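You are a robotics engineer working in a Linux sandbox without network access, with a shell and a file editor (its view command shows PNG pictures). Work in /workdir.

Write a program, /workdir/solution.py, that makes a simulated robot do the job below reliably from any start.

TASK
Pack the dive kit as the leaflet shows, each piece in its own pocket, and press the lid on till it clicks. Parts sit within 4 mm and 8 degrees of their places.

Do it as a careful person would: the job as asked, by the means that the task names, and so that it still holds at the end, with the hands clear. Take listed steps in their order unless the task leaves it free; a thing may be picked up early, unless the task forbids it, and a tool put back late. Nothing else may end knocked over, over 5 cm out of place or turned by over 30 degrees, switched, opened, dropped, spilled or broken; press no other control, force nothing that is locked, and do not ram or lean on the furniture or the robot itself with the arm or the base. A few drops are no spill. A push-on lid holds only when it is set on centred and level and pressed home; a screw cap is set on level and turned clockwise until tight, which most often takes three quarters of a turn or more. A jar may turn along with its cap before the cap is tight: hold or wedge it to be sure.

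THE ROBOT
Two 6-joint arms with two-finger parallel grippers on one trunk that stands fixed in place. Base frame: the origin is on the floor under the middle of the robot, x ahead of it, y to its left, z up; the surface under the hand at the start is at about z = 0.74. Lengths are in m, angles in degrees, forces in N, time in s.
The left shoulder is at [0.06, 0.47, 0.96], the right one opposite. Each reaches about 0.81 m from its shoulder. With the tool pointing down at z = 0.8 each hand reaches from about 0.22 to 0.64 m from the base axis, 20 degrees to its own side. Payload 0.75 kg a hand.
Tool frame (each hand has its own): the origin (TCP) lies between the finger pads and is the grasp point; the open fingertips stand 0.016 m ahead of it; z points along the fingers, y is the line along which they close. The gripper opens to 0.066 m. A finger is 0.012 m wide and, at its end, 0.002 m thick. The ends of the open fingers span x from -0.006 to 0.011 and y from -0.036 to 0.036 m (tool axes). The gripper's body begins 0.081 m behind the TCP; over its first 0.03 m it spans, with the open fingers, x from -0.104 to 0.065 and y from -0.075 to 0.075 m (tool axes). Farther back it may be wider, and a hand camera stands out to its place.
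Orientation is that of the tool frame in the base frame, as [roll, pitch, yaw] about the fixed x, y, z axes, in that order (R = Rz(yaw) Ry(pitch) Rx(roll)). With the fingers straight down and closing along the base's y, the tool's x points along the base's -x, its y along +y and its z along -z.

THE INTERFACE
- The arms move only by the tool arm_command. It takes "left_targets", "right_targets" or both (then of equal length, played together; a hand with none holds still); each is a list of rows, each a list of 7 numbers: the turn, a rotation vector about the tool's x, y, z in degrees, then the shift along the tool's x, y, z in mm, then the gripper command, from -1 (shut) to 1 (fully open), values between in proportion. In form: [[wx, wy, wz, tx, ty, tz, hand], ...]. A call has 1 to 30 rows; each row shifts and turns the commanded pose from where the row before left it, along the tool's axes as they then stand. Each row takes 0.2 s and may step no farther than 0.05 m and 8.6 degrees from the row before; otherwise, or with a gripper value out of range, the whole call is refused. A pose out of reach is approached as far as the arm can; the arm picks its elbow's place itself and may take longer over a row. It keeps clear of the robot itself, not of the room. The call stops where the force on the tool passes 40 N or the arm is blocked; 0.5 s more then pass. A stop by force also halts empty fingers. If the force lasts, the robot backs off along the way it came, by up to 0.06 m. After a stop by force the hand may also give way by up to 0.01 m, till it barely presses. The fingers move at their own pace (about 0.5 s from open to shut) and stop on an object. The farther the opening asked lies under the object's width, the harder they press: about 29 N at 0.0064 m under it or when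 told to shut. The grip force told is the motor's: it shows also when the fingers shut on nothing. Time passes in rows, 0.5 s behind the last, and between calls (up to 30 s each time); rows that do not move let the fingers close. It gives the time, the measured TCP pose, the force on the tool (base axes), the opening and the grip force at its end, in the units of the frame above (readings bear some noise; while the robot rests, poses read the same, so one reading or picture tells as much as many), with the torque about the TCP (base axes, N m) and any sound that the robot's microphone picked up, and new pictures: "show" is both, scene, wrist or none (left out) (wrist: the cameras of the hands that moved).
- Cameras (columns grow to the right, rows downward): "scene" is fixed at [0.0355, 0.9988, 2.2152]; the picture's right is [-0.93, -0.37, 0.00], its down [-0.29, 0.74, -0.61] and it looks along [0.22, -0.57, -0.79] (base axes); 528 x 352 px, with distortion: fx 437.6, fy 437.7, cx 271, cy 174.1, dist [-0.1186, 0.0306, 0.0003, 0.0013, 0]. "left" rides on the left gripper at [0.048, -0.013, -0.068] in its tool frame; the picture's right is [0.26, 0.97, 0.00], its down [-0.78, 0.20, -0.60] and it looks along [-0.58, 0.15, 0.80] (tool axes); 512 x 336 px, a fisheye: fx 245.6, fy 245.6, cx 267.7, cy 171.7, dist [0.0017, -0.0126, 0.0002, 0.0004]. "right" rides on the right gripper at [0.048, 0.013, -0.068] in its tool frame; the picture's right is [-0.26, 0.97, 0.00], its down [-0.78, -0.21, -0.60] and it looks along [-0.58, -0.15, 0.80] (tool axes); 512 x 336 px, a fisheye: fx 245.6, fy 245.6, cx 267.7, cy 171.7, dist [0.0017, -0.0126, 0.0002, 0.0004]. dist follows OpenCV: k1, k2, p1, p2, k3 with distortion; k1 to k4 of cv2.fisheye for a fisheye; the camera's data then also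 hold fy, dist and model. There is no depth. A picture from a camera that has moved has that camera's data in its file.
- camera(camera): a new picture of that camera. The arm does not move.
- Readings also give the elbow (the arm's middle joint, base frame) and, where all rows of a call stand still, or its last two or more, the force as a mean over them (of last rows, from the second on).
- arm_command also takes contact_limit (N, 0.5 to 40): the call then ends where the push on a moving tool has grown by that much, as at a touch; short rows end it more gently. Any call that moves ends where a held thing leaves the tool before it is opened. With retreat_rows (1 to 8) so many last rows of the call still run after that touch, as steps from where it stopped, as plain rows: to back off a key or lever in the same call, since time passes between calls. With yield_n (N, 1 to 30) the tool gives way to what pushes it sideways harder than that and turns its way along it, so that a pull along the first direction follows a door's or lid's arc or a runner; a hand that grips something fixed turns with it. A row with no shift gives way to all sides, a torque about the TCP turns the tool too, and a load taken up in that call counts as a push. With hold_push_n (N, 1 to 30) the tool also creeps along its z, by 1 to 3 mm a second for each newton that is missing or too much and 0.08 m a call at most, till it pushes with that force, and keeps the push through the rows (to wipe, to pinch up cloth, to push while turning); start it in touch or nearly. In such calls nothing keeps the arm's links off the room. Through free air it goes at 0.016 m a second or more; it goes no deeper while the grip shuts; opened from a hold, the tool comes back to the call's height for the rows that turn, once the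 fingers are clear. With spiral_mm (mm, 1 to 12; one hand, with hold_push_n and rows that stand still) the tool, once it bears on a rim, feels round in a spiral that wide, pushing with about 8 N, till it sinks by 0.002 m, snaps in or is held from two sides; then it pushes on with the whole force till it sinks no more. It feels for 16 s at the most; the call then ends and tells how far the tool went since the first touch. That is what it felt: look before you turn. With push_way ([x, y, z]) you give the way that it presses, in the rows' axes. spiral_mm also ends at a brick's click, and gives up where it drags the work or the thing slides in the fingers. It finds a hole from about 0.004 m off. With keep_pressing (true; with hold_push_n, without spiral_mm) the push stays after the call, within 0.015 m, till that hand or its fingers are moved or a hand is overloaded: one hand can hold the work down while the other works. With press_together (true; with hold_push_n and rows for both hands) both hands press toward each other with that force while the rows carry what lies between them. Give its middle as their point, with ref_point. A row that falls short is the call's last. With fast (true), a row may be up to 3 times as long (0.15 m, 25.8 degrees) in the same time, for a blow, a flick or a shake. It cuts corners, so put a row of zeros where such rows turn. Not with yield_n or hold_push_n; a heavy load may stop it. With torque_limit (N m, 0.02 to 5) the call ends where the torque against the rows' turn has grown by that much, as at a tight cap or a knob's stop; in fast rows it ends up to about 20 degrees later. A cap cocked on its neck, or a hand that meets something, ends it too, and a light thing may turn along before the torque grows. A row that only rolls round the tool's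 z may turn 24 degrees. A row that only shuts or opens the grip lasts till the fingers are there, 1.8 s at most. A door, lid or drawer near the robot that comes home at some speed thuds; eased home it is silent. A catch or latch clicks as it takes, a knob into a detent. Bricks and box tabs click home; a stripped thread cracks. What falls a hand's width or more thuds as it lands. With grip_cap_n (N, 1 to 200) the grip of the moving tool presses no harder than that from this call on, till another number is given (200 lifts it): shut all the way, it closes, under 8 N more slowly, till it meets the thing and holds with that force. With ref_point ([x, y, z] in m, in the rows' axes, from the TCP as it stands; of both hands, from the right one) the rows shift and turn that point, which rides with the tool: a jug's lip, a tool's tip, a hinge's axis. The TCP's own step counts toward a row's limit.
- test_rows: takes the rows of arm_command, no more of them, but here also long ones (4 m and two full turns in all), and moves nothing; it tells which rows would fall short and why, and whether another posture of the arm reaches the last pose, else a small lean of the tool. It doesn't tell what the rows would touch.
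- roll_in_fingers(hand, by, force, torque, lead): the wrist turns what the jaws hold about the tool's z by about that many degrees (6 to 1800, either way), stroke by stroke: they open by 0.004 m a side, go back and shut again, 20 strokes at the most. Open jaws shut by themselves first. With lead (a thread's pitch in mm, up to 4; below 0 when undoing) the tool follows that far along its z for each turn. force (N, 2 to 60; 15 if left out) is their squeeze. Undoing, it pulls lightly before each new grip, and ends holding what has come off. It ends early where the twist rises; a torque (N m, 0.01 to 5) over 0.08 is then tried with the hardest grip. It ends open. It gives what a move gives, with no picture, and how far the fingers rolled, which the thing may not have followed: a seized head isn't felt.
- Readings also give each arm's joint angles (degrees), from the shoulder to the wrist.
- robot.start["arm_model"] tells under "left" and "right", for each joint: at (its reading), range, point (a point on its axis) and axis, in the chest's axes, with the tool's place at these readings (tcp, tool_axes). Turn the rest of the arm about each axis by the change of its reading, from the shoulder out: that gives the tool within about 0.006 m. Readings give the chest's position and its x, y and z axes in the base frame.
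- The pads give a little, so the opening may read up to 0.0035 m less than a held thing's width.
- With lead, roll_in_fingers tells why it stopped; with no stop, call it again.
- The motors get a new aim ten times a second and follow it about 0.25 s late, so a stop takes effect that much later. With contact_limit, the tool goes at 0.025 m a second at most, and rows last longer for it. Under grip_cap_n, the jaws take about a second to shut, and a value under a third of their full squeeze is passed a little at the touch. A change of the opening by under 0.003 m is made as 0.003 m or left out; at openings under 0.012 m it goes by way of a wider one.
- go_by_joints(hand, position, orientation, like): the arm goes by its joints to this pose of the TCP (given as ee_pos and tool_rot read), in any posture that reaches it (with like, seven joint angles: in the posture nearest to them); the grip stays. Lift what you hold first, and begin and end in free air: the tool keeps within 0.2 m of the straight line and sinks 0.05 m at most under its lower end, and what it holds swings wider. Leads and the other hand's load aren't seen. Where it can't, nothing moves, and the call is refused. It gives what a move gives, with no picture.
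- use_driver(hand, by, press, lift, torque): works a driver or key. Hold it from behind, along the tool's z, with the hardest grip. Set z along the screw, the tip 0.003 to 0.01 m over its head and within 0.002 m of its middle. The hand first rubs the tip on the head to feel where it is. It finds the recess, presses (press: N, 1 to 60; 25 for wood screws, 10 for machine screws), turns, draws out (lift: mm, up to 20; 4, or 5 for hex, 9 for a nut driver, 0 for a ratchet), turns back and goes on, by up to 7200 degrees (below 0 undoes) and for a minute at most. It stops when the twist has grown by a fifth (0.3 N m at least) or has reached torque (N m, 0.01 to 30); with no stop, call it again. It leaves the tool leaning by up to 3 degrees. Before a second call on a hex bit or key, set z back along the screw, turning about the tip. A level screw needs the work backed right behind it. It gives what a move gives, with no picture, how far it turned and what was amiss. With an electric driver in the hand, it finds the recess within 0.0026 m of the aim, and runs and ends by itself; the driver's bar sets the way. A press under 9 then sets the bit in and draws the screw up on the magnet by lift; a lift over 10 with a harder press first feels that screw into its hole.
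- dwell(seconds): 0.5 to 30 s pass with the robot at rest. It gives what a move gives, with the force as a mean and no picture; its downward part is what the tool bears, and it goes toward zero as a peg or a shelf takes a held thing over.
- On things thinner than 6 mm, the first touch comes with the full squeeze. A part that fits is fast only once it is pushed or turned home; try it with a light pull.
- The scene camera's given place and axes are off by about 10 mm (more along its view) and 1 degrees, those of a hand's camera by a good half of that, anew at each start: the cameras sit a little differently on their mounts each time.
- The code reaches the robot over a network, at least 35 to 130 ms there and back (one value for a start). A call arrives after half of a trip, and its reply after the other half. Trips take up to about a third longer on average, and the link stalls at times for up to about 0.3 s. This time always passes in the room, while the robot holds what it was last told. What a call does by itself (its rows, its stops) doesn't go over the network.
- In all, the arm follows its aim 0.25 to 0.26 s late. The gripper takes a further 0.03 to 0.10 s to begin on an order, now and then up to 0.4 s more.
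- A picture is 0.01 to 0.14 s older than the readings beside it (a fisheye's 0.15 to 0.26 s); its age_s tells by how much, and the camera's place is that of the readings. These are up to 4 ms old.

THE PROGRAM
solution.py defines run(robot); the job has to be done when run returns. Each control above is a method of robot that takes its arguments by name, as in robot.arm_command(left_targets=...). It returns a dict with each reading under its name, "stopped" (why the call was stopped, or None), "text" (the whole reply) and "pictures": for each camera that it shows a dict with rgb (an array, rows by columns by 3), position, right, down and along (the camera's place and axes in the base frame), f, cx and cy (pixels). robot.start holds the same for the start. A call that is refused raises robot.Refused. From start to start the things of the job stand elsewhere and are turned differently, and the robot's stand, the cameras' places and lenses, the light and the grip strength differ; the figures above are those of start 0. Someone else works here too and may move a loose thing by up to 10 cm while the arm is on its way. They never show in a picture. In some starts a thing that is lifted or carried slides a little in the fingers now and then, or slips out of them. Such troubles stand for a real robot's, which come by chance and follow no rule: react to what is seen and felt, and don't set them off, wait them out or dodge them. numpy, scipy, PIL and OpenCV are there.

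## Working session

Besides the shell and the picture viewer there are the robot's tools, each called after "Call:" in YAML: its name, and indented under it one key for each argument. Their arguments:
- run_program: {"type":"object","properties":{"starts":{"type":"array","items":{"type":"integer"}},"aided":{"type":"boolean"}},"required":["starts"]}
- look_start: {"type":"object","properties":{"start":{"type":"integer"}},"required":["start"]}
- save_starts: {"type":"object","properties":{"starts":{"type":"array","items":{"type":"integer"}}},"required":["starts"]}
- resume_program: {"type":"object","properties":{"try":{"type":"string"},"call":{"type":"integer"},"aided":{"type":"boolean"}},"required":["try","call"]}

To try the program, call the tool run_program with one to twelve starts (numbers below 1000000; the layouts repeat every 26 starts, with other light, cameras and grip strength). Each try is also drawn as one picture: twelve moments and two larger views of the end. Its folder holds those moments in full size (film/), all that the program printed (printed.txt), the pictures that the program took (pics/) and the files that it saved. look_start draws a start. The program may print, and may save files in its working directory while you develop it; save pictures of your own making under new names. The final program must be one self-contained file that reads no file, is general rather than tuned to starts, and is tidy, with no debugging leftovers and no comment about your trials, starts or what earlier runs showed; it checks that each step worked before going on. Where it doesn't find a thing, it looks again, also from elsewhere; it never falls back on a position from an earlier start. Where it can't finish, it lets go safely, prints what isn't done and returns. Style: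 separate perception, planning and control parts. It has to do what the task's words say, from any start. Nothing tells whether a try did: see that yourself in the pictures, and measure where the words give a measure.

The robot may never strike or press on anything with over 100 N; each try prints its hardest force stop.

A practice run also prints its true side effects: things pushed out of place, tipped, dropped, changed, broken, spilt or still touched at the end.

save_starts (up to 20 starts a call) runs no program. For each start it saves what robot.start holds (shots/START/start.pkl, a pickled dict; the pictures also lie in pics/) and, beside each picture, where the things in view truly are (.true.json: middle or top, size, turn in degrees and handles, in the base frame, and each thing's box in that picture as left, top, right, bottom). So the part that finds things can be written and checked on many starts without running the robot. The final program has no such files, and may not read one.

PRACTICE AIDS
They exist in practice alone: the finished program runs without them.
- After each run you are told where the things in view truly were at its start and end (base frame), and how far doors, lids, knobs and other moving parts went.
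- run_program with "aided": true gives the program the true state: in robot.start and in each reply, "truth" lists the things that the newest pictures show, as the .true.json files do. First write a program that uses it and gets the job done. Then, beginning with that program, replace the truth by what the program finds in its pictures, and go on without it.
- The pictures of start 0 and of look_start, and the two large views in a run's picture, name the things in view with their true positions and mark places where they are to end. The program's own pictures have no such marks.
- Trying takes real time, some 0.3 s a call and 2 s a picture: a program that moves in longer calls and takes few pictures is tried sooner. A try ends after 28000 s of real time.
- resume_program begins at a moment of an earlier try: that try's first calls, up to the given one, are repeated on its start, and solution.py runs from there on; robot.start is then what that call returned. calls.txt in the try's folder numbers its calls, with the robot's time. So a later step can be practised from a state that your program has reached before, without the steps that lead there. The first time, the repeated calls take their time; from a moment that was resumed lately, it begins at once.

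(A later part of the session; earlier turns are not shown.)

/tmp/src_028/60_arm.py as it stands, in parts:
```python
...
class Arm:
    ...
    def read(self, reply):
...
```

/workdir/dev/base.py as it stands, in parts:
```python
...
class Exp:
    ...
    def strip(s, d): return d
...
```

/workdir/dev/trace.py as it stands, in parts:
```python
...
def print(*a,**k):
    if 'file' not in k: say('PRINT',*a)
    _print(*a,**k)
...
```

```bash
cd /workdir; wc -l runs/029_start36/trace.txt; grep -v "lower left\|confirm\|hand q" runs/029_start36/trace.txt | cut -c1-150 | sed -n 22,130p; grep -h "done cpu" runs/028_start*/trace.txt | awk '{print $1,$6}' | sort -n | tail -4
```

```text
3173 runs/029_start36/trace.txt
  46 == housing
  48   seen True 0.90 0s [  70 -146  -19] err[-0.5  0.3  0.6] yaw0.4 tilt0/0
  48   pick left w58 tilt25 margin18 tip [10.  0.  2.] 
  59 DROP housing [ 16 -54  66]
  61 PRINT Setback: let fall
  63 FORGET housing [ 12 -53  -1] err[93.4 58.4 19. ] yaw3.4 tilt1/0 <<<
  63 recovered; holding False
  67 search 13s 3 views {} missing ['housing']
  67 search 27s 3 views {'thorough': True} missing []
  67    found housing 0.61 [-102 -186   -1] err[-127.7   46.1  -20.6] yaw131.4 tilt93/0 <<<
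  69   seen False 0.61 9s [-102 -186   -1] err[-127.7   46.1  -20.6] yaw131.4 tilt93/0 <<<
  69 FORGET housing [-102 -186   -1] err[-127.7   46.1  -20.6] yaw131.4 tilt93/0 <<<
  69 search 1s 2 views {} missing []
  69    found housing 0.86 [-55 -57  20] err[ 0.8 -1.4  0.4] yaw0.4 tilt0/0
  71   seen True 0.95 0s [-56 -58  21] err[-0.3 -0.2  0.8] yaw-0.2 tilt0/0
  71   pick left w58 tilt25 margin20 tip [ 0. -0. -1.] 
  82   to [-88  50   7] tilt0/25
  97     insert True (0, 0, 0)
 100   seat housing 1 q0.98 shown1.00 off [ 1.1 -1.   0.4] err[-0.9 -0.   0.4] yaw-0.0 tilt0/0
 100   done cpu 58s clock 343 real 342
 100 == camera
 103   seen True 0.93 0s [289  88 -24] err[-0.1 -0.2  0.6] yaw0.1 tilt0/0
 103   pick right w46 tilt10 margin15 tip [-0.  0. -3.] 
 112   to [  90 -146  -24] tilt0/10
 125   seen True 0.95 0s [  91 -147  -24] err[0.1 0.3 0.6] yaw-0.1 tilt0/0
 125   pick left w46 tilt35 margin18 tip [ 0. -0.  1.] 
 137   to [-4 49  9] tilt4/35
 164     insert True (0, 0, 0)
 167   seat camera 1 q0.73 shown1.00 off [-0.4 -0.6 -1. ] err[-0.4 -0.6 -0.5] yaw0.2 tilt3/0
 167   done cpu 6s clock 465 real 465
 167 == charger
 170   seen True 0.98 0s [461  11 -26] err[-0.2 -0.1  0.4] yaw-0.1 tilt0/0
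 170   pick right w44 tilt40 margin27 tip [ 0. -0.  2.] 
 180   to [64 50  6] tilt0/40
 193     insert True (0, 0, 0)
 196   seat charger 1 q0.98 shown1.00 off [-0.5 -0.6  0.6] err[0.5 0.4 0.6] yaw0.0 tilt0/0
 196   done cpu 11s clock 520 real 526
 196 == light
 198   seen True 0.94 0s [ 550 -150  -33] err[-0.6 -0.   0.3] yaw0.0 tilt0/0
 198   pick right w40 tilt10 margin30 tip [0.  0.  6.5] 
 208 DROP light [232  22 125]
 210 PRINT Setback: let fall
 212 FORGET light [229  25 -14] err[173.9 321.4  19. ] yaw0.0 tilt15/0 <<<
 212 recovered; holding False
 215 search 1s 3 views {} missing []
 215    found light 0.61 [221 165 -33] err[ 0.4  0.3 -0.2] yaw0.0 tilt6/180 <<<
 217   seen True 0.74 2s [221 166 -34] err[ 1.3  0.3 -1.1] yaw0.0 tilt175/180
 217   pick right w40 tilt44 margin10 tip [-0.  0. -4.] 
 229   to [ 310 -100  -20] tilt90/51
 242   seen True 0.73 0s [306 -97 -20] err[ 0.5 -0.8  0.5] yaw0.0 tilt88/90
 242   pick right w40 tilt43 margin18 tip [-0.  0.  9.] 
 253   to [ 88 -14  -1] tilt0/45
 266     insert True (0, 0, 0)
 269   seat light 1 q0.77 shown0.69 off [0.6 0.5 0.4] err[-0.4  0.5  0.4] yaw0.0 tilt0/0
 269   done cpu 17s clock 670 real 685
 269 == buckle
 271   seen True 0.89 0s [ 267 -194  -29] err[-0.4 -0.3  0.2] yaw0.1 tilt17/17
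 271   pick right w16 tilt8 margin40 tip [-0.  -0.   5.8] 
 281   to [ 30 -66   2] tilt0/20
 312     insert True (0, 0, 0)
 315   seat buckle 1 q0.39 shown0.04 off [-1.3  0.3  0.3] err[-2.3 -0.7  0.3] yaw0.0 tilt1/0
 318   seat buckle 3 q0.93 shown0.51 off [0.5 0.8 0.2] err[-0.5 -0.2  0.2] yaw0.2 tilt0/0
 318   doubt -> True 1s err[-0.5 -0.2  0.2] yaw0.2 tilt0/0
 318   done cpu 8s clock 749 real 780
 318 == buckle
 320   seen True 0.90 0s [535  37 -35] err[-0.6 -0.1  0.1] yaw-0.3 tilt0/0
 320   pick right w16 tilt0 margin28 tip [-0.  -0.   5.8] 
 329   to [ 90 -66   2] tilt0/0
 346     insert True (0, 0, 0)
 349   seat buckle 1 q0.83 shown0.46 off [-0.7  0.7  0.4] err[-0.7 -0.3  0.4] yaw-0.3 tilt3/0
 349   done cpu 6s clock 808 real 843
 349 == float
 351   seen True 0.85 3s [ 213 -105  -26] err[ 0.  -0.3  0.2] yaw0.1 tilt0/0
 351   pick right w28 tilt40 margin22 tip [-0.  0.  4.] 
 362 DROP float [ 54 -98 107]
 363 HEARD heard: thud
 364 PRINT Setback: let fall
 366 FORGET float [ 51 -95  10] err[ 10.1 161.8  36. ] yaw72.7 tilt50/0 <<<
 366 recovered; holding False
 369 search 15s 3 views {'thorough': True} missing ['float']
 384 PRINT Setback: the float cannot be found
 385 recovered; holding False
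 400 PRINT Setback: the float cannot be found
 401 recovered; holding False
 416 PRINT Setback: the float cannot be found
 417 recovered; holding False
 432 PRINT Setback: the float cannot be found
 433 recovered; holding False
 447 PRINT Setback: the float cannot be found
 448 recovered; holding False
 448 PRINT Setback: the float cannot be found
 449 recovered; holding False
 449 PRINT Setback: the float cannot be found
 450 recovered; holding False
 450 PRINT Setback: the float cannot be found
 451 recovered; holding False
 451 PRINT Setback: the float cannot be found
 452 recovered; holding False
 452   FAILED cpu 43s clock 1163 real 1159
 452 == red filter
 454   seen True 0.93 0s [240 -11 -14] err[-0.5 -0.3  0.1] yaw0.5 tilt0/0
 454   pick right w10 tilt0 margin27 tip [ 0. -0.  7.] 
 464   to [  30 -146  -18] tilt0/0
 477   seen True 0.97 0s [  29 -145  -18] err[-0.7 -0.2  0. ] yaw-0.5 tilt0/0
 477   pick left w10 tilt5 margin20 tip [ 0.  0. 11.] 
 489 DROP red filter [-112  -17   58]
 491 PRINT Setback: let fall
 493 FORGET red filter [-113  -14  -18] err[131.1 142.6   0. ] yaw-89.0 tilt0/1 <<<
 494 recovered; holding False
848 1800
872 1768
891 1842
946 1959
```

```bash
cd /workdir; grep -v "lower left\|confirm\|hand q\|recovered" runs/029_start36/trace.txt | cut -c1-140 | awk '$1>493' | grep -n "==\|FAILED\|done\|STOPPED\|DROP" | head -60; grep "PRINT" runs/029_start36/trace.txt | cut -c6- | sort | uniq -c | sort -rn | head
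```

```text
8: 530   done cpu 17s clock 1324 real 1316
9: 530 == purple filter
15: 565 DROP purple filter [  19 -126   92]
29: 627   done cpu 35s clock 1546 real 1550
30: 627 == orange filter
33: 642 DROP orange filter [ 92  18 100]
54: 705   done cpu 65s clock 1766 real 1786
55: 705 == battery
61: 735   done cpu 16s clock 1827 real 1857
62: 735 == battery
67: 761 STOPPED stopped in row 2 (right hand): it sank and bears again, or is held from two sides; the commanded pose is now the measured one
71: 789 STOPPED stopped in row 2 (right hand): it sank and bears again, or is held from two sides; the commanded pose is now the measured one
123:1087 STOPPED stopped in row 2 (left hand): the force on the tool passed its limit at 40 N (the readings are from after the stop); the comman
126:1099 STOPPED stopped in row 2 (left hand): the force on the tool passed its limit at 40 N (the readings are from after the stop); the comman
133:1144 STOPPED stopped in row 2 (left hand): the force on the tool passed its limit at 40 N (the readings are from after the stop); the comman
142:1215 STOPPED stopped in row 2 (left hand): the force on the tool passed its limit at 40 N (the readings are from after the stop); the comman
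227:1931   FAILED cpu 229s clock 3813 real 5238
228:1931 == battery
270:2231 STOPPED stopped in row 2 (right hand): it sank and bears again, or is held from two sides; the commanded pose is now the measured one
391:3263   FAILED cpu 101s clock 6196 real 8646
392:3263 == screw
398:3296 DROP screw [134  37 191]
541:3824   FAILED cpu 289s clock 7444 real 10251
542:3824 == screw
557:3957 STOPPED stopped in row 2 (right hand): it sank and bears again, or is held from two sides; the commanded pose is now the measured one
571:4042 STOPPED stopped in row 2 (right hand): the held thing left the tool; the commanded pose is now the measured one
609:4153   done cpu 180s clock 8072 real 11143
610:4153 == check
643:4196 == housing
671:4269 STOPPED stopped in row 2 (left hand): it sank and bears again, or is held from two sides; the commanded pose is now the measured one
702:4428 STOPPED stopped in row 2 (left hand): it sank and bears again, or is held from two sides; the commanded pose is now the measured one
722:4547 STOPPED stopped in row 2 (left hand): it sank and bears again, or is held from two sides; the commanded pose is now the measured one
727:4575 STOPPED stopped in row 2 (left hand): it sank and bears again, or is held from two sides; the commanded pose is now the measured one
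735:4632 STOPPED stopped in row 2 (left hand): it sank and bears again, or is held from two sides; the commanded pose is now the measured one
740:4665 STOPPED stopped in row 2 (left hand): it sank and bears again, or is held from two sides; the commanded pose is now the measured one
760:4769 STOPPED stopped in row 2 (left hand): it sank and bears again, or is held from two sides; the commanded pose is now the measured one
765:4794 STOPPED stopped in row 2 (left hand): it sank and bears again, or is held from two sides; the commanded pose is now the measured one
782:4870   FAILED cpu 166s clock 9586 real 12908
783:4870 == charger
792:4927 STOPPED stopped in row 2 (right hand): the force on the tool passed its limit at 40 N (the readings are from after the stop); the comma
808:5036 STOPPED stopped in row 2 (right hand): it sank and bears again, or is held from two sides; the commanded pose is now the measured one
842:5262 STOPPED stopped in row 2 (right hand): it sank and bears again, or is held from two sides; the commanded pose is now the measured one
849:5310 STOPPED stopped in row 2 (right hand): it sank and bears again, or is held from two sides; the commanded pose is now the measured one
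854:5343 STOPPED stopped in row 2 (right hand): it sank and bears again, or is held from two sides; the commanded pose is now the measured one
882:5543 STOPPED stopped in row 2 (right hand): it sank and bears again, or is held from two sides; the commanded pose is now the measured one
886:5545 STOPPED stopped in row 10 (right hand): the held thing left the tool; the commanded pose is now the measured one
897:5613 STOPPED stopped in row 2 (right hand): it sank and bears again, or is held from two sides; the commanded pose is now the measured one
920:5783 STOPPED stopped in row 2 (right hand): it sank and bears again, or is held from two sides; the commanded pose is now the measured one
926:5792   FAILED cpu 133s clock 11274 real 15794
927:5792 == light
941:5807   FAILED cpu 10s clock 11310 real 15830
942:5807 == buckle
947:5843 STOPPED stopped in row 2 (right hand): it sank and bears again, or is held from two sides; the commanded pose is now the measured one
1001:6201 STOPPED stopped in row 2 (right hand): it sank and bears again, or is held from two sides; the commanded pose is now the measured one
1006:6229 STOPPED stopped in row 2 (right hand): it sank and bears again, or is held from two sides; the commanded pose is now the measured one
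1012:6257 STOPPED stopped in row 2 (right hand): it sank and bears again, or is held from two sides; the commanded pose is now the measured one
1050:6506   done cpu 109s clock 12591 real 18011
1051:6506 == buckle
1055:6537 STOPPED stopped in row 2 (right hand): it sank and bears again, or is held from two sides; the commanded pose is now the measured one
1070:6650 STOPPED stopped in row 2 (right hand): it sank and bears again, or is held from two sides; the commanded pose is now the measured one
     19 PRINT Setback: the float cannot be found
     10 PRINT Setback: the light cannot be found
      7 PRINT Setback: the orange filter cannot be found
      7 PRINT Setback: let fall
      6 PRINT Setback: the buckle has to be taken anew
      4 PRINT Setback: stopped in row 2 (left hand): the force on the tool passed its limit at 40 N (the readings are from after the stop); the commanded pose is now the measured one
      3 PRINT Setback: the orange filter is not where it was
      1 PRINT Setback: the screw cannot be found
      1 PRINT Setback: the housing cannot be found
      1 PRINT Setback: the fingers met something on their way to the charger
```

```bash
cd /workdir; awk '$1>=705 && $1<=1230' runs/029_start36/trace.txt | cut -c1-175 | head -150
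```

```text
 705   seat orange filter 1 q0.91 shown0.47 off [-0.8  0.4  0.4] err[-0.8 -0.6  0.4] yaw0.3 tilt1/0
 705   done cpu 65s clock 1766 real 1786
 705 == battery
 708   seen True 0.91 0s [375 -10 -19] err[-0.  -0.  -0.1] yaw0.1 tilt0/0
 708   pick right w32 tilt40 margin21 tip [-0.  -0.   9.5] 
 711   confirm True err[-0.1  0.1 -0.1] yaw0.8 tilt0/0
 718   to [-22 -14  -2] tilt0/40
 721     hand q0.85 shown0.77  w-1.0 [ 0.2  0.   0.1 -0.1 -0.   0.2] err[-0.3 -0.   0.1] yaw-0.0 tilt1/1
 732     lower left 0.4 [-0.2  0.1 -0.4  0.5  0.2  0.1]
 732     insert True (0, 0, 0)
 735   seat battery 1 q0.91 shown1.00 off [0.6 0.5 0.6] err[-0.4 -0.5  0.6] yaw-0.2 tilt1/0
 735   done cpu 16s clock 1827 real 1857
 735 == battery
 737   seen True 0.96 0s [416 -38 -23] err[-0.4 -0.  -0.1] yaw-0.0 tilt0/0
 737   pick right w11 tilt40 margin26 tip [-0.  -0.   6.5] 
 739   confirm True err[-0.3 -0.   0.1] yaw0.0 tilt1/0
 747   to [  6 -14   1] tilt0/40
 749     hand q0.59 shown0.65 SLID w-1.1 [ 3.2  0.4 -0.1 -0.6  9.3  0.7] err[-2.6  0.7  2.6] yaw-1.1 tilt9/4 <<<
 749   to [  6 -14   1] tilt0/49
 751     hand q0.42 shown0.65  w-1.1 [-0.1  0.1 -0.  -0.3 -0.  -0.1] err[-2.9  0.1  1.6] yaw-0.8 tilt0/5 <<<
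 757     lower left 16.4 [ -1.2  -1.1 -16.4  -0.1   0.3  -0.3]
 760     lower left 16.6 [ -1.8  -1.6 -16.6   0.1   0.6  -0.2]
 761 STOPPED stopped in row 2 (right hand): it sank and bears again, or is held from two sides; the commanded pose is now the measured one
 762     spiral the right tool went since the first touch: [-0.0066, -0.0027, -0.006] | stopped in row 2 (right hand): it sank and bears again, or is held from two sides; the 
 764     lower left 12.1 [  0.2  -1.6 -12.1  -0.1   0.4  -0.1]
 764     insert False (0, 0, 0)
 764   to [  6 -14   1] tilt0/49
 766     hand q0.11 shown0.66  w-1.1 [-0.   0.   0.   0.3 -0.1 -0.1] err[-5.1 -0.1 -0.7] yaw-1.1 tilt0/17 <<<
 775     lower left 12.6 [ -1.   -1.4 -12.6  -0.3   0.5  -0. ]
 788     lower left 12.7 [ -0.6  -1.3 -12.7  -0.1  -0.1  -0.2]
 789 STOPPED stopped in row 2 (right hand): it sank and bears again, or is held from two sides; the commanded pose is now the measured one
 790     spiral the right tool went since the first touch: [-0.008, -0.0011, -0.0061] | stopped in row 2 (right hand): it sank and bears again, or is held from two sides; the 
 791     lower left 10.0 [  0.1  -1.5 -10.    0.1   0.3  -0.3]
 791     insert True (0, 0, 0)
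 794   seat battery 1 q0.30 shown0.74 off [-0.1 -0.4  0.3] err[-1.1 -0.4 -8.7] yaw0.0 tilt1/49 <<<
 797   seat battery 3 q0.30 shown0.76 off [-0.8  0.4  2. ] err[-1.8  0.4 -7. ] yaw0.0 tilt1/49 <<<
 797   doubt -> False 0s err[-1.8  0.4 -7. ] yaw0.0 tilt1/49 <<<
 799   seen False 0.96 0s [  6 -15   0] err[-1.8  0.4 -7. ] yaw0.0 tilt1/49 <<<
 799 FORGET battery [  6 -15   0] err[-1.8  0.4 -7. ] yaw0.0 tilt1/49 <<<
 799 search 20s 2 views {} missing ['float']
 799    found battery 0.73 [116 105 -23] err[ 118.  -109.9  -30.2] yaw0.0 tilt4/49 <<<
 805   seen False 0.73 6s [116 105 -23] err[ 118.  -109.9  -30.2] yaw0.0 tilt4/49 <<<
 805 FORGET battery [116 105 -23] err[ 118.  -109.9  -30.2] yaw0.0 tilt4/49 <<<
 805 search 10s 2 views {} missing ['float']
 805    found battery 0.59 [338  -8  -6] err[-103.1   81.3   16.5] yaw-51.8 tilt8/0 <<<
 809 search 7s 3 views {'thorough': True} missing ['float']
 811   seen False 0.59 11s [338  -8  -6] err[-103.1   81.3   16.5] yaw-51.8 tilt8/0 <<<
 811 FORGET battery [338  -8  -6] err[-103.1   81.3   16.5] yaw-51.8 tilt8/0 <<<
 811 search 15s 2 views {} missing ['float', 'battery']
 814 search 21s 3 views {} missing ['float', 'battery']
 814 search 32s 3 views {'thorough': True} missing ['float', 'battery']
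 816   seen True 0.85 1s [419  95 -23] err[-0.1  0.1 -0. ] yaw0.1 tilt0/0
 816   pick right w11 tilt40 margin28 tip [-0.  -0.   9.5] 
 818   confirm True err[0.4 0.3 0.1] yaw0.3 tilt0/0
 825   to [  6 -14  -2] tilt0/40
 827     hand q0.74 shown0.60  w-1.1 [-0.3 -0.2 -0.1 -0.5  0.3 -0. ] err[ 0.5 -0.8  0.1] yaw-0.6 tilt1/2
 844     lower left 47.7 [ -1.1  -0.3 -47.7  -0.1   0.4  -0.2]
 844     insert False (0, 0, 0)
 844   to [  6 -14  -2] tilt0/40
 846     hand q0.67 shown0.62  w-1.1 [-0.4 -0.4 -0.2 -0.4  0.7 -0.6] err[ 0.9 -0.8 -0.3] yaw-0.2 tilt1/0
 863     lower left 46.7 [ -2.    0.4 -46.7  -0.6   0.4   0.3]
 863     insert False (0, 0, 0)
 863   to [  6 -14  -2] tilt0/40
 865     hand q0.77 shown0.60 SLID w-1.1 [-0.3 -0.4 -2.3 -0.5  6.7 -0.1] err[ 0.8 -0.7  0.3] yaw-0.4 tilt6/5
 865   to [  6 -14   1] tilt0/46
 867     hand q0.59 shown0.59  w-1.1 [ 0.1  0.1 -0.1 -0.1  0.2 -0.2] err[ 0.5 -0.  -0.4] yaw0.4 tilt0/1
 884     lower left 43.9 [ -3.7   1.4 -43.9  -1.3   0.5   0.6]
 884     insert False (1.5, 0, 0)
 884   to [  6 -14   1] tilt0/46
 886     hand q0.61 shown0.60 SLID w-1.1 [-0.   0.2 -1.8 -0.6  6.5  0. ] err[ 1.5 -0.6  0.7] yaw-0.2 tilt6/6
 886   to [  6 -14   4] tilt0/53
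 888     hand q0.32 shown0.61  w-1.1 [ 0.1  0.1 -0.1 -0.1  0.1 -0.1] err[ 1.3 -0.3 -0. ] yaw0.3 tilt0/1
 905     lower left 41.7 [ -1.   -3.9 -41.7  -0.5   1.3  -0.4]
 905     insert False (-1.5, 0, 0)
 905   to [  6 -14   4] tilt0/53
 907     hand q0.49 shown0.61 SLID w-1.1 [-0.3 -0.1 -2.8  0.1  0.1 -0.4] err[0.3 0.2 1.9] yaw-0.0 tilt0/4
 907   to [  6 -14   4] tilt0/53
 909     hand q0.49 shown0.58  w-1.1 [ 0.2 -0.2 -0.2 -0.5 -0.2 -0.4] err[ 0.2 -0.6  1.9] yaw0.9 tilt1/4
 927     lower left 14.6 [  8.   -8.2 -14.6   0.2   0.4  -1.3]
 943     lower left 14.7 [  7.2  -8.5 -14.7   0.2   0.6  -1.2]
 945     spiral the right tool went since the first touch: [0.0086, 0.0041, 0.0]
 947     lower left 15.6 [  1.2  -5.4 -15.6  -0.2   0.8  -0.9]
 947     insert False (0, 1.5, 0)
 947   to [  6 -14   4] tilt0/53
 949     hand q0.42 shown0.58  w-1.1 [ 0.1 -0.1 -0.2 -0.7 -0.  -0.5] err[-0.1 -0.8  1.7] yaw1.1 tilt1/2
 965     lower left 32.5 [-13.7   9.6 -32.5   0.1   1.5   1. ]
 965     insert False (0, -1.5, 0)
 965   to [ 130 -146  -23] tilt0/53
 967     hand q0.03 shown0.62  w-1.1 [-0.  -0.4 -0.1  0.3  0.  -0. ] err[ 1.4 -2.5 -3.4] yaw1.4 tilt2/36 <<<
 970     lower left 1.8 [ 6.4 -3.7 -1.8  0.6  0.2 -0.5]
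 975   seen True 0.93 1s [ 113 -170  -23] err[-0.8 -0.1 -0.1] yaw0.1 tilt0/0
 975   pick left w11 tilt30 margin20 tip [ 0.  -0.   6.5] 
 979   confirm True err[-0.3  0.1 -0.1] yaw-0.4 tilt0/0
 986   to [  6 -14  -2] tilt0/30
 988     hand q0.51 shown0.36  w-1.1 [-0.6 -0.4  0.  -0.2  0.1 -0.6] err[0.1 0.5 4. ] yaw0.2 tilt3/3 <<<
1004     lower left 51.6 [  4.6   3.3 -51.6   0.5  -0.1   0.5]
1004     insert False (0, 0, 0)
1004   to [  6 -14  -2] tilt0/30
1006     hand q0.56 shown0.40  w-1.1 [-0.4 -0.5  0.  -0.2  0.  -0.6] err[2.6 1.2 2.6] yaw0.0 tilt2/13 <<<
1022     lower left 46.5 [ -0.1   2.1 -46.5   0.7   0.4  -0. ]
1022     insert False (0, 0, 0)
1022   to [  6 -14  -2] tilt0/30
1024     hand q0.51 shown0.46  w-1.1 [ 0.6 -0.1  0.1 -0.1 -0.4 -0.3] err[ 3.   0.8 -1.6] yaw0.2 tilt1/20 <<<
1040     lower left 46.0 [ -0.6   2.7 -46.    0.2   0.4   0.6]
1040     insert False (1.5, 0, 0)
1040   to [  6 -14  -2] tilt0/30
1042     hand q0.77 shown0.54 SLID w-1.1 [ -0.5  -0.1  -4.8  -0.1 -20.2  -0.2] err[0.2 0.7 1.5] yaw0.3 tilt19/20
1042   to [  6 -14   4] tilt0/50
1044     hand q0.64 shown0.53  w-1.1 [ 0.1  0.   0.1 -0.1 -0.4  0. ] err[-0.1  0.2  1.1] yaw-0.7 tilt0/1
1063     lower left 13.0 [ -4.9  -5.7 -13.    0.2   0.4  -1.2]
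1079     lower left 12.1 [  1.2  -0.4 -12.1  -0.6   0.6  -0.1]
1081     spiral the left tool went since the first touch: [0.0093, 0.0034, -0.0008]
1083     lower left 11.4 [ -6.4  -3.9 -11.4  -0.3   0.7  -0.5]
1083     insert False (-1.5, 0, 0)
1083   to [  6 -14   4] tilt0/50
1085     hand q0.57 shown0.53  w-1.1 [ 0.8  0.1 -0.  -0.2  0.1  0.1] err[ 0.2 -0.2 -0.3] yaw-0.5 tilt1/2
1087 STOPPED stopped in row 2 (left hand): the force on the tool passed its limit at 40 N (the readings are from after the stop); the commanded pose is now the measured one
1087 PRINT Setback: stopped in row 2 (left hand): the force on the tool passed its limit at 40 N (the readings are from after the stop); the commanded pose is now the measured
1090 recovered; holding True
1090   to [  6 -14   4] tilt0/50
1092     hand q0.58 shown0.56  w-1.1 [ 0.7  0.2 -0.1  0.2  0.2  0.1] err[ 0.1  0.1 -0.4] yaw-0.9 tilt1/2
1099 STOPPED stopped in row 2 (left hand): the force on the tool passed its limit at 40 N (the readings are from after the stop); the commanded pose is now the measured one
1099 PRINT Setback: stopped in row 2 (left hand): the force on the tool passed its limit at 40 N (the readings are from after the stop); the commanded pose is now the measured
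1102 recovered; holding True
1102   to [  6 -14   4] tilt0/50
1104     hand q0.61 shown0.56  w-0.9 [ 0.7  0.3  0.   0.2 -0.1  0.3] err[ 0.1  0.3 -0.5] yaw0.0 tilt1/2
1121     lower left 25.2 [ -2.    1.5 -25.2   0.6   0.3  -0.1]
1121     insert False (0, 0, 0)
1121   to [  6 -14   4] tilt0/50
1123     hand q0.61 shown0.56  w-0.9 [ 0.7  0.3  0.   0.2 -0.2  0.3] err[ 0.1  0.4 -0.2] yaw-0.2 tilt1/3
1140     lower left 24.4 [ -1.7   1.3 -24.4   0.8   0.2   0.1]
1140     insert False (0, 0, 0)
1140   to [  6 -14   4] tilt0/50
1142     hand q0.59 shown0.56  w-1.1 [ 0.7  0.2  0.1  0.1 -0.2  0.2] err[ 0.3  0.6 -0.5] yaw-0.4 tilt1/3
1144 STOPPED stopped in row 2 (left hand): the force on the tool passed its limit at 40 N (the readings are from after the stop); the commanded pose is now the measured one
1144 PRINT Setback: stopped in row 2 (left hand): the force on the tool passed its limit at 40 N (the readings are from after the stop); the commanded pose is now the measured
1147 recovered; holding True
1147   to [  6 -14   4] tilt0/50
1149     hand q0.58 shown0.56  w-1.1 [ 0.7  0.2  0.1  0.  -0.2  0.1] err[ 0.4 -0.3  0.1] yaw-0.1 tilt1/3
1163     lower left 14.0 [ -0.5   1.6 -14.    0.2   0.1   0.1]
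1170     lower left 13.0 [ -1.4   0.8 -13.    0.2   0.5  -0.3]
1172     spiral the left tool went since the first touch: [0.0086, 0.0044, -0.0005]
1174     lower left 12.3 [ -9.2  -4.6 -12.3  -0.2   0.8  -0.2]
1174     insert False (0, 0, 0)
1174   to [  6 -14   4] tilt0/50
1176     hand q0.51 shown0.53  w-1.1 [ 0.7  0.1  0.  -0.1  0.   0.2] err[-0.4 -0.2 -0.4] yaw-0.1 tilt1/2
1186     lower left 14.5 [  0.1   0.5 -14.5   0.3   0.5  -0.3]
1194     lower left 13.4 [ -0.7   0.3 -13.4  -0.2   0.7   0.1]
1196     spiral the left tool went since the first touch: [0.0088, 0.0054, -0.0015]
1198     lower left 12.2 [ -6.4  -3.1 -12.2   0.2   0.8  -0.3]
```

```bash
cd /workdir/dev; cat > x24.py <<'E'
import glob,re,numpy as np,collections
rows=[]
for f in sorted(glob.glob('/workdir/runs/02[3-9]_start*/trace.txt')):
    L=open(f).read().split('\n'); kind=None; run=f.split('/')[-2]; slid_before=False; tries=0
    for i,l in enumerate(L):
        if run=='029_start36' and l.strip() and l.split()[0].isdigit() and int(l.split()[0])>760: break
        m=re.match(r'\s*(\d+) == (.*)',l)
        if m: kind=m.group(2)
        if re.match(r'\s*\d+   pick',l): slid_before=False; tries=0
        m=re.match(r'\s*(\d+)     hand q([\d.]+) shown([\d.]+) (SLID)?.*err\[(.*?)\] yaw(\S+) tilt(\d+)/(\d+)',l)
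        if m:
            out='?'
            for k in L[i+1:i+12]:
                if 'insert' in k: out='ok' if 'True' in k else 'FAIL'; break
                if 'spiral' in k: out='spiral'; break
                if re.match(r'\s*\d+   (to|seen|pick)',k) or 'PRINT' in k: out='put' if 'seen' in k else '-'; break
            e=np.array(m.group(5).split(),float)
            rows.append((run,int(m.group(1)),kind,float(m.group(2)),float(m.group(3)),bool(m.group(4)),slid_before,np.hypot(*e[:2]),e[2],float(m.group(6)),abs(int(m.group(7))-int(m.group(8))),out,tries))
            slid_before|=bool(m.group(4)); tries+=out in('FAIL','spiral')
print(len(rows))
by=collections.defaultdict(list)
for r in rows:
    if not r[5] and not r[6] and r[11] in('ok','FAIL','spiral') and not r[12]: by[r[2]].append(r)
for k,v in by.items(): q=np.array([r[3] for r in v]); print('%-14s n=%d'%(k,len(v)),np.quantile(q,[0,.05,.2,.5]).round(2),collections.Counter(r[11] for r in v))
print('--- not ok at first, or slid')
for r in rows:
    if r[5] or r[6] or r[11] in('FAIL','spiral') or r[3]<0.42: print('%s %d %-13s q%.2f sh%.2f %s %s xy%.1f z%.1f yaw%.1f dt%d %s'%(r[0],r[1],r[2],r[3],r[4],'SLID' if r[5] else '    ','after' if r[6] else '     ',*r[7:12]))
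E
python x24.py
```

```text
1080
housing        n=34 [0.47 0.53 0.73 0.86] Counter({'ok': 34})
camera         n=34 [0.7  0.7  0.76 0.81] Counter({'ok': 33, 'spiral': 1})
charger        n=34 [0.53 0.77 0.9  0.95] Counter({'ok': 33, 'spiral': 1})
light          n=34 [0.28 0.52 0.74 0.79] Counter({'ok': 33, 'spiral': 1})
buckle         n=65 [0.35 0.56 0.72 0.88] Counter({'ok': 64, 'FAIL': 1})
float          n=33 [0.51 0.55 0.63 0.76] Counter({'ok': 33})
red filter     n=33 [0.74 0.76 0.82 0.88] Counter({'ok': 32, 'FAIL': 1})
purple filter  n=33 [0.56 0.63 0.74 0.81] Counter({'ok': 31, 'spiral': 2})
orange filter  n=32 [0.78 0.8  0.83 0.89] Counter({'ok': 30, 'FAIL': 2})
battery        n=100 [0.21 0.47 0.61 0.77] Counter({'ok': 95, 'spiral': 4, 'FAIL': 1})
screw          n=111 [0.33 0.4  0.52 0.72] Counter({'ok': 100, 'spiral': 9, 'FAIL': 2})
lid            n=29 [0.85 0.91 0.94 0.96] Counter({'ok': 29})
--- not ok at first, or slid
023_start0 236 buckle        q0.82 sh0.60 SLID       xy0.8 z1.6 yaw0.4 dt4 -
023_start0 238 buckle        q0.89 sh0.58      after xy0.2 z2.1 yaw0.2 dt5 ok
023_start0 617 screw         q0.34 sh0.65            xy0.4 z0.4 yaw0.0 dt0 ok
023_start2 124 camera        q0.64 sh0.89 SLID       xy4.5 z-13.2 yaw-2.3 dt27 -
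023_start2 127 camera        q0.71 sh0.87 SLID after xy0.8 z-0.1 yaw0.0 dt0 -
023_start2 130 camera        q0.89 sh0.86      after xy0.2 z0.6 yaw0.3 dt0 ok
023_start2 585 screw         q0.30 sh0.75            xy3.2 z-2.2 yaw0.0 dt1 put
023_start2 606 screw         q0.41 sh0.68            xy0.8 z0.8 yaw0.0 dt0 ok
023_start2 661 screw         q0.39 sh0.64            xy1.4 z0.5 yaw0.0 dt0 -
023_start4 320 buckle        q0.90 sh0.60            xy0.5 z0.5 yaw0.4 dt1 FAIL
023_start4 692 screw         q0.41 sh0.64            xy0.9 z-0.1 yaw0.0 dt0 -
023_start6 439 orange filter q0.86 sh0.56 SLID       xy0.8 z1.8 yaw0.7 dt0 -
023_start6 441 orange filter q0.86 sh0.55      after xy0.3 z0.8 yaw0.1 dt1 ok
023_start6 471 battery       q0.28 sh0.67            xy1.0 z0.2 yaw-1.2 dt0 ok
023_start6 632 screw         q0.68 sh0.67            xy0.4 z0.4 yaw0.0 dt0 spiral
023_start8 479 screw         q0.36 sh0.66            xy0.1 z-0.6 yaw0.0 dt0 ok
024_start11 537 battery       q0.74 sh0.70 SLID       xy1.0 z5.8 yaw-0.6 dt4 -
024_start11 540 battery       q0.48 sh0.73      after xy0.2 z5.8 yaw-0.6 dt3 ok
024_start12 536 screw         q0.34 sh0.70            xy2.3 z0.5 yaw0.0 dt1 -
024_start12 613 screw         q0.41 sh0.66            xy0.6 z0.5 yaw0.0 dt0 -
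024_start13 317 purple filter q0.94 sh0.90 SLID       xy3.6 z-0.5 yaw-0.1 dt13 -
024_start13 321 purple filter q0.91 sh0.90      after xy4.0 z-2.8 yaw-0.3 dt11 put
024_start14 495 battery       q0.73 sh0.70 SLID       xy0.5 z8.4 yaw-0.0 dt5 -
024_start14 498 battery       q0.79 sh0.70      after xy0.1 z8.4 yaw0.1 dt4 ok
024_start14 534 battery       q0.41 sh0.47            xy0.1 z0.4 yaw-0.1 dt0 -
024_start14 624 screw         q0.39 sh0.66            xy0.5 z0.4 yaw0.0 dt0 -
024_start9 371 red filter    q0.86 sh0.51            xy0.8 z4.1 yaw0.2 dt1 FAIL
024_start9 570 battery       q0.76 sh0.46            xy0.5 z-0.2 yaw0.2 dt0 spiral
025_start13 322 purple filter q0.93 sh0.86            xy1.1 z-0.5 yaw0.1 dt0 spiral
025_start15 471 purple filter q0.77 sh0.53            xy0.8 z-0.8 yaw0.0 dt0 spiral
025_start16 115 camera        q0.40 sh0.82            xy12.7 z-0.4 yaw-0.1 dt1 put
025_start16 468 orange filter q0.90 sh0.52 SLID       xy0.9 z0.4 yaw-0.4 dt3 -
025_start16 470 orange filter q0.89 sh0.51      after xy0.6 z0.2 yaw-0.2 dt1 ok
025_start19 132 camera        q0.90 sh0.83            xy0.4 z0.6 yaw-0.1 dt0 spiral
025_start19 320 float         q0.76 sh0.71 SLID       xy1.2 z0.6 yaw-0.4 dt1 -
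025_start19 322 float         q0.76 sh0.71      after xy1.4 z0.2 yaw-0.2 dt1 ok
025_start19 599 battery       q0.35 sh0.71            xy0.4 z0.8 yaw0.7 dt0 ok
025_start19 732 screw         q0.40 sh0.70            xy1.1 z0.1 yaw0.0 dt1 ok
025_start20 440 purple filter q0.83 sh0.58 SLID       xy0.3 z0.4 yaw-0.1 dt1 -
025_start20 442 purple filter q0.83 sh0.58      after xy0.3 z0.5 yaw-0.1 dt0 ok
025_start20 500 orange filter q0.81 sh0.58            xy1.0 z4.1 yaw0.2 dt1 FAIL
025_start22 172 charger       q0.95 sh0.89            xy0.5 z-0.3 yaw-0.1 dt0 spiral
025_start22 268 buckle        q0.91 sh0.66 SLID       xy0.5 z1.9 yaw0.1 dt2 -
025_start22 270 buckle        q0.90 sh0.66      after xy0.6 z0.7 yaw0.4 dt2 ok
025_start22 497 battery       q0.84 sh0.77            xy1.2 z3.5 yaw0.3 dt2 FAIL
025_start22 650 screw         q0.72 sh0.87            xy1.6 z0.5 yaw0.0 dt0 spiral
025_start23 93 camera        q0.74 sh0.83 SLID       xy4.8 z-11.9 yaw-6.2 dt26 -
025_start23 385 orange filter q0.79 sh0.55            xy0.4 z0.1 yaw-0.7 dt0 FAIL
025_start23 597 screw         q0.41 sh0.65            xy0.7 z1.1 yaw0.0 dt0 ok
025_start24 489 battery       q0.47 sh0.44            xy0.6 z0.8 yaw-0.3 dt0 spiral
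025_start25 605 screw         q0.61 sh0.70 SLID       xy1.3 z-2.5 yaw0.0 dt0 -
025_start25 607 screw         q0.61 sh0.70      after xy0.5 z-2.9 yaw0.0 dt2 ok
026_start11 541 screw         q0.64 sh0.78            xy0.1 z0.6 yaw0.0 dt0 spiral
026_start13 544 screw         q0.85 sh0.77            xy0.1 z1.8 yaw0.0 dt1 spiral
026_start15 176 screw         q0.84 sh0.83            xy1.4 z0.7 yaw0.0 dt0 spiral
026_start15 534 screw         q0.89 sh0.82 SLID       xy1.1 z0.9 yaw0.0 dt0 -
026_start15 536 screw         q0.86 sh0.82      after xy1.4 z1.4 yaw0.0 dt1 put
026_start15 561 screw         q0.72 sh0.82            xy1.4 z0.5 yaw0.0 dt1 spiral
026_start15 687 screw         q0.87 sh0.81 SLID       xy1.2 z-0.0 yaw0.0 dt1 -
026_start15 689 screw         q0.82 sh0.81      after xy2.0 z0.8 yaw0.0 dt1 put
026_start15 713 screw         q0.79 sh0.84            xy2.5 z1.3 yaw0.0 dt1 spiral
026_start15 741 screw         q0.83 sh0.82 SLID       xy1.8 z0.9 yaw0.0 dt1 -
026_start15 744 screw         q0.83 sh0.82      after xy2.1 z0.8 yaw0.0 dt2 put
026_start6 124 screw         q0.53 sh0.67 SLID       xy1.7 z-0.5 yaw0.0 dt2 -
026_start6 126 screw         q0.55 sh0.67      after xy1.3 z-0.6 yaw0.0 dt1 put
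028_start1 701 screw         q0.39 sh0.66            xy1.1 z0.3 yaw0.0 dt0 ok
028_start15 217 light         q0.39 sh0.86            xy0.3 z0.5 yaw0.0 dt1 ok
028_start15 384 red filter    q0.91 sh0.56 SLID       xy0.8 z1.5 yaw-0.4 dt0 -
028_start15 386 red filter    q0.91 sh0.56      after xy1.1 z0.7 yaw0.0 dt1 put
028_start15 688 battery       q0.22 sh0.52            xy0.3 z3.8 yaw-1.4 dt3 ok
028_start15 726 screw         q0.38 sh0.62            xy0.7 z0.5 yaw0.0 dt0 ok
028_start15 757 screw         q0.90 sh0.83            xy0.7 z0.4 yaw0.0 dt0 spiral
028_start3 517 battery       q0.21 sh0.73            xy0.6 z0.0 yaw-0.4 dt0 spiral
028_start5 62 housing       q0.74 sh0.85 SLID       xy0.9 z1.6 yaw0.2 dt1 -
028_start5 64 housing       q0.69 sh0.85      after xy0.9 z1.4 yaw0.1 dt0 put
028_start5 264 buckle        q0.91 sh0.65 SLID       xy0.1 z1.3 yaw-0.1 dt1 -
028_start5 266 buckle        q0.91 sh0.65      after xy0.4 z1.8 yaw-0.1 dt1 ok
028_start5 554 battery       q0.51 sh0.66 SLID       xy0.9 z2.2 yaw-0.0 dt2 -
028_start5 556 battery       q0.38 sh0.69      after xy0.6 z1.9 yaw-0.0 dt3 ok
028_start7 693 screw         q0.33 sh0.69            xy0.5 z0.2 yaw0.0 dt0 ok
029_start28 490 red filter    q0.87 sh0.54 SLID       xy1.2 z5.4 yaw-0.2 dt0 -
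029_start28 492 red filter    q0.84 sh0.54      after xy1.3 z4.9 yaw-0.1 dt1 put
029_start28 538 red filter    q0.87 sh0.54 SLID       xy0.6 z2.0 yaw0.4 dt1 -
029_start28 540 red filter    q0.85 sh0.52      after xy1.6 z1.4 yaw0.1 dt3 ok
029_start28 887 screw         q0.63 sh0.62            xy0.9 z-0.6 yaw0.0 dt0 FAIL
029_start28 906 screw         q0.27 sh0.62            xy6.0 z-5.4 yaw0.0 dt22 FAIL
029_start28 924 screw         q0.17 sh0.66            xy12.0 z-12.1 yaw0.0 dt55 spiral
029_start28 961 screw         q0.07 sh0.69            xy14.1 z-14.7 yaw0.0 dt66 spiral
029_start28 986 screw         q0.19 sh0.69            xy14.6 z-16.0 yaw0.0 dt69 spiral
029_start28 1013 screw         q0.25 sh0.73            xy14.6 z-16.7 yaw0.0 dt69 spiral
029_start28 1045 screw         q0.89 sh0.86 SLID       xy1.7 z-1.0 yaw0.0 dt0 -
029_start28 1047 screw         q0.86 sh0.86      after xy0.9 z-1.7 yaw0.0 dt1 put
029_start28 1069 screw         q0.84 sh0.80            xy0.6 z-0.1 yaw0.0 dt0 FAIL
029_start28 1089 screw         q0.16 sh0.78            xy6.8 z-4.7 yaw0.0 dt29 FAIL
029_start28 1109 screw         q0.15 sh0.77            xy11.7 z-10.2 yaw0.0 dt51 FAIL
029_start28 1128 screw         q0.14 sh0.77            xy9.8 z-11.4 yaw0.0 dt52 FAIL
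029_start28 1145 screw         q0.18 sh0.78            xy12.0 z-12.7 yaw0.0 dt52 spiral
029_start28 1177 screw         q0.24 sh0.78            xy11.1 z-14.1 yaw0.0 dt59 spiral
029_start28 1203 screw         q0.17 sh0.77            xy19.7 z6.0 yaw0.0 dt70 -
029_start28 1212 screw         q0.15 sh0.78            xy11.1 z-16.1 yaw0.0 dt65 spiral
029_start28 1236 screw         q0.14 sh0.80            xy11.3 z-16.4 yaw0.0 dt66 spiral
029_start28 1262 screw         q0.13 sh0.78            xy10.8 z-16.3 yaw0.0 dt65 spiral
029_start28 1289 screw         q0.11 sh0.77            xy10.6 z-17.0 yaw0.0 dt67 spiral
029_start28 1316 screw         q0.20 sh0.78            xy11.3 z-17.6 yaw0.0 dt65 spiral
029_start28 1340 screw         q0.57 sh0.72 SLID       xy3.4 z-7.3 yaw0.0 dt30 -
029_start30 321 buckle        q0.89 sh0.58 SLID       xy0.1 z0.9 yaw0.3 dt0 -
029_start30 323 buckle        q0.89 sh0.58      after xy0.3 z0.0 yaw-0.1 dt1 ok
029_start33 490 buckle        q0.74 sh0.81 SLID       xy0.6 z1.1 yaw0.4 dt0 -
029_start33 492 buckle        q0.87 sh0.81      after xy0.2 z1.4 yaw-0.2 dt1 ok
029_start33 986 screw         q0.43 sh0.66            xy0.5 z0.8 yaw0.0 dt1 spiral
029_start36 255 light         q0.28 sh0.85            xy0.9 z1.5 yaw0.0 dt1 ok
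029_start36 749 battery       q0.59 sh0.65 SLID       xy2.7 z2.6 yaw-1.1 dt5 -
029_start36 751 battery       q0.42 sh0.65      after xy2.9 z1.6 yaw-0.8 dt5 spiral
029_start38 244 light         q0.77 sh0.84            xy0.6 z0.5 yaw0.0 dt1 spiral
029_start38 297 buckle        q0.35 sh0.76            xy1.2 z-0.4 yaw-0.0 dt1 ok
029_start38 534 battery       q0.88 sh0.74            xy0.9 z2.1 yaw-0.2 dt2 spiral
```

```bash
cd /workdir; awk '$1>=830 && $1<=1095' runs/029_start28/trace.txt | cut -c1-190 | grep -v confirm | head -70; tail -25 runs/029_start28/trace.txt | cut -c1-150
```

```text
 830 search 26s 3 views {} missing []
 830    found screw 0.66 [-160  118  -27] err[ 53.1 278.6 -32.4] yaw0.0 tilt90/3 <<<
 833   seen False 0.66 8s [-160  118  -27] err[ 53.1 278.6 -32.4] yaw0.0 tilt90/3 <<<
 833 FORGET screw [-160  118  -27] err[ 53.1 278.6 -32.4] yaw0.0 tilt90/3 <<<
 833 search 3s 2 views {} missing ['screw']
 836 search 14s 3 views {} missing []
 836    found screw 0.75 [60 39 -7] err[-26.1  59.5 -11.6] yaw0.0 tilt75/3 <<<
 839   seen False 0.75 0s [60 39 -7] err[-26.1  59.5 -11.6] yaw0.0 tilt75/3 <<<
 839 FORGET screw [60 39 -7] err[-26.1  59.5 -11.6] yaw0.0 tilt75/3 <<<
 839 search 8s 2 views {} missing []
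 839    found screw 0.64 [-163 -223  -35] err[-287.7  282.1  -40.4] yaw0.0 tilt90/3 <<<
 842   seen False 0.64 5s [-163 -223  -35] err[-287.7  282.1  -40.4] yaw0.0 tilt90/3 <<<
 842 FORGET screw [-163 -223  -35] err[-287.7  282.1  -40.4] yaw0.0 tilt90/3 <<<
 842 search 6s 2 views {} missing []
 842    found screw 0.66 [ 171 -191  -36] err[-256.3  -52.   -41.4] yaw0.0 tilt74/3 <<<
 845   seen False 0.66 5s [ 171 -191  -36] err[-256.3  -52.   -41.4] yaw0.0 tilt74/3 <<<
 845 FORGET screw [ 171 -191  -36] err[-256.3  -52.   -41.4] yaw0.0 tilt74/3 <<<
 845 search 10s 2 views {} missing ['screw']
 848 search 12s 3 views {} missing ['screw']
 848 search 41s 3 views {'thorough': True} missing ['screw']
 848 PRINT Setback: the screw cannot be found
 849 recovered; holding False
 852   seen True 0.82 1s [ 579 -176  -25] err[ 1.  -2.4  0.6] yaw0.0 tilt180/180
 852   pick right w25 tilt35 margin35 tip [ 0.   0.  16.1] 
 861   to [ 250 -146  -27] tilt90/55
 863     hand q0.58 shown0.77  w-1.1 [ 0.2 -0.3 -0.2  0.   0.2  0. ] err[ 0.1 -0.8  0.8] yaw0.0 tilt91/91
 869     lower left 0.2 [-0.1 -0.9 -0.2 -0.3  0.3 -0.3]
 874   seen True 0.90 0s [ 250 -147  -28] err[ 0.2 -1.  -0.6] yaw0.0 tilt90/90
 874   pick right w25 tilt50 margin26 tip [ 0.   0.  16.1] 
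 884   to [118  68  -1] tilt0/40
 887     hand q0.63 shown0.62  w-1.1 [-0.1 -0.2  0.  -0.1  0.1 -0.1] err[ 0.9  0.1 -0.6] yaw0.0 tilt0/0
 904     lower left 32.6 [ -0.    1.4 -32.6  -0.2   0.2  -0.1]
 904     insert False (0, 0, 0)
 904   to [118  68  -1] tilt0/40
 906     hand q0.27 shown0.62  w-1.0 [-0.  -0.1 -0.  -0.  -0.  -0. ] err[ 2.   5.7 -5.4] yaw0.0 tilt2/24 <<<
 922     lower left 11.5 [ -0.9  -0.2 -11.5  -0.2   0.5  -0.3]
 922     insert False (0, 0, 0)
 922   to [118  68  -1] tilt0/40
 924     hand q0.17 shown0.66  w-1.2 [-0.3  0.2 -0.   0.2  0.2  0.2] err[  3.7  11.4 -12.1] yaw0.0 tilt2/57 <<<
 940     lower left 10.7 [ -1.5  -0.8 -10.7   0.    0.8  -0.1]
 955     lower left 10.5 [ -1.6  -0.3 -10.5  -0.6   0.2   0.1]
 957     spiral the right tool went since the first touch: [-0.0032, 0.0089, -0.0005]
 959     lower left 9.7 [-0.1 -6.9 -9.7 -0.8  0.6 -0.1]
 959     insert False (1.5, 0, 0)
 959   to [118  68  -1] tilt0/40
 961     hand q0.07 shown0.69  w-1.2 [-0.3  0.1 -0.1  0.1  0.2  0.1] err[  3.8  13.6 -14.7] yaw0.0 tilt1/67 <<<
 972     lower left 10.1 [ -1.9  -0.6 -10.1  -0.7   0.2   0.2]
 980     lower left 10.1 [ -0.9  -1.4 -10.1  -0.6   0.4  -0.5]
 982     spiral the right tool went since the first touch: [-0.0061, 0.0094, -0.0013]
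 984     lower left 8.6 [ 5.5 -8.9 -8.6 -0.5  0.1 -1.2]
 984     insert False (-1.5, 0, 0)
 984   to [118  68  -1] tilt0/40
 986     hand q0.19 shown0.69  w-1.2 [ 0.2 -0.1  0.  -0.1 -0.1 -0.1] err[  4.1  14.  -16. ] yaw0.0 tilt2/71 <<<
1000     lower left 10.5 [ -0.8  -1.1 -10.5  -0.2   0.4  -0.2]
1007     lower left 10.7 [ -1.2  -0.8 -10.7  -0.    0.4   0. ]
1009     spiral the right tool went since the first touch: [-0.0062, 0.0113, -0.0014]
1011     lower left 9.2 [ 4.8 -9.2 -9.2 -0.3  0.  -0.7]
1011     insert False (0, 1.5, 0)
1011   to [118  68  -1] tilt0/40
1013     hand q0.25 shown0.73  w-1.2 [ 0.2  0.3  0.2  0.3 -0.2  0.2] err[  4.6  13.9 -16.7] yaw0.0 tilt2/71 <<<
1023     lower left 10.9 [ -1.9  -1.2 -10.9  -0.7   0.7  -0.3]
1039     lower left 10.5 [ -1.5  -1.6 -10.5  -0.1   0.8   0. ]
1041     spiral the right tool went since the first touch: [-0.0082, 0.0107, -0.0018]
1043     lower left 8.3 [  6.5 -11.3  -8.3  -0.5   0.2  -1.1]
1043     insert False (0, -1.5, 0)
1043   to [ 180 -146  -31] tilt72/32
1045     hand q0.89 shown0.86 SLID w-1.2 [ -1.1  -0.7 -18.8  -0.  -69.4   0.2] err[-0.2 -1.7 -1. ] yaw0.0 tilt142/142
1045   to [ 180 -146  -31] tilt72/37
1047     hand q0.86 shown0.86  w-1.2 [ 0.1  0.  -0.  -0.1 -0.3  0.3] err[-0.9  0.  -1.7] yaw0.0 tilt73/72
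1049     lower left -2.0 [ 5.   5.4  2.   1.  -1.  -0.7]
3276 search 1s 2 views {} missing ['light']
3276    found screw 0.83 [117  70  -4] err[ 0.5  0.2 -0.1] yaw0.0 tilt5/3
3281   seen False 0.83 0s [117  70  -4] err[ 0.5  0.2 -0.1] yaw0.0 tilt5/3
3281 FORGET screw [117  70  -4] err[ 0.5  0.2 -0.1] yaw0.0 tilt5/3
3281 search 6s 2 views {} missing ['light']
3281    found screw 0.67 [117  70  -4] err[ 0.6  0.3 -0.4] yaw0.0 tilt4/3
3285 PRINT Setback: the screw cannot be found
3286 recovered; holding False
3286   FAILED cpu 206s clock 11706 real 12128
3286 == check
3290   seat housing 3 q0.83 shown0.53 off [-0.4  0.5  0.3] err[0.7 0.9 0.4] yaw-0.1 tilt0/0
3290   seat camera 3 q0.67 shown0.66 off [0.2 1.7 1.3] err[-0.5  2.2  2. ] yaw3.9 tilt4/0
3293   seat camera 3 q0.68 shown0.70 off [0.2 0.4 0.2] err[-0.5  0.9  0.9] yaw1.1 tilt1/0
3293   doubt -> True 1s err[-0.5  0.9  0.9] yaw1.1 tilt1/0
3293   seat buckle 3 q0.85 shown0.32 off [-0.6 -0.4  0. ] err[-0.3  0.8  0.4] yaw0.7 tilt0/0
3293   seat buckle 1 q0.87 shown0.46 off [-0.3 -0.2 -0.5] err[ 0.2  1.  -0.1] yaw0.0 tilt0/0
3293   seat float 3 q0.72 shown0.53 off [0.1 1.  0.1] err[0.2 1.2 0.4] yaw0.2 tilt0/0
3293   seat red filter 1 q0.87 shown0.40 off [-0.1 -0.3  0. ] err[-0.1  1.   0.2] yaw-0.1 tilt0/0
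3293   seat purple filter 2 q0.84 shown0.30 off [-0.6  1.  -0.1] err[0.5 0.3 0.1] yaw0.4 tilt1/0
3293   seat orange filter 2 q0.92 shown0.48 off [0.4 0.1 0.7] err[-0.4  0.4  0.9] yaw0.3 tilt0/0
3293   seat battery 2 q0.93 shown0.85 off [-0.4  0.8  0.3] err[-0.2  1.1  0.5] yaw0.3 tilt1/0
3293   seat battery 3 q0.87 shown0.73 off [-0.1  0.9  0. ] err[0.1 1.2 0.3] yaw-0.2 tilt1/0
3293   seat battery 3 q0.93 shown0.65 off [-0.8 -0.5 -0.2] err[-0.4  0.8  0.1] yaw-0.0 tilt1/0
3294 PRINT Not packed: charger, light, screw, screw
3294 PRINT The lid is not on.
```

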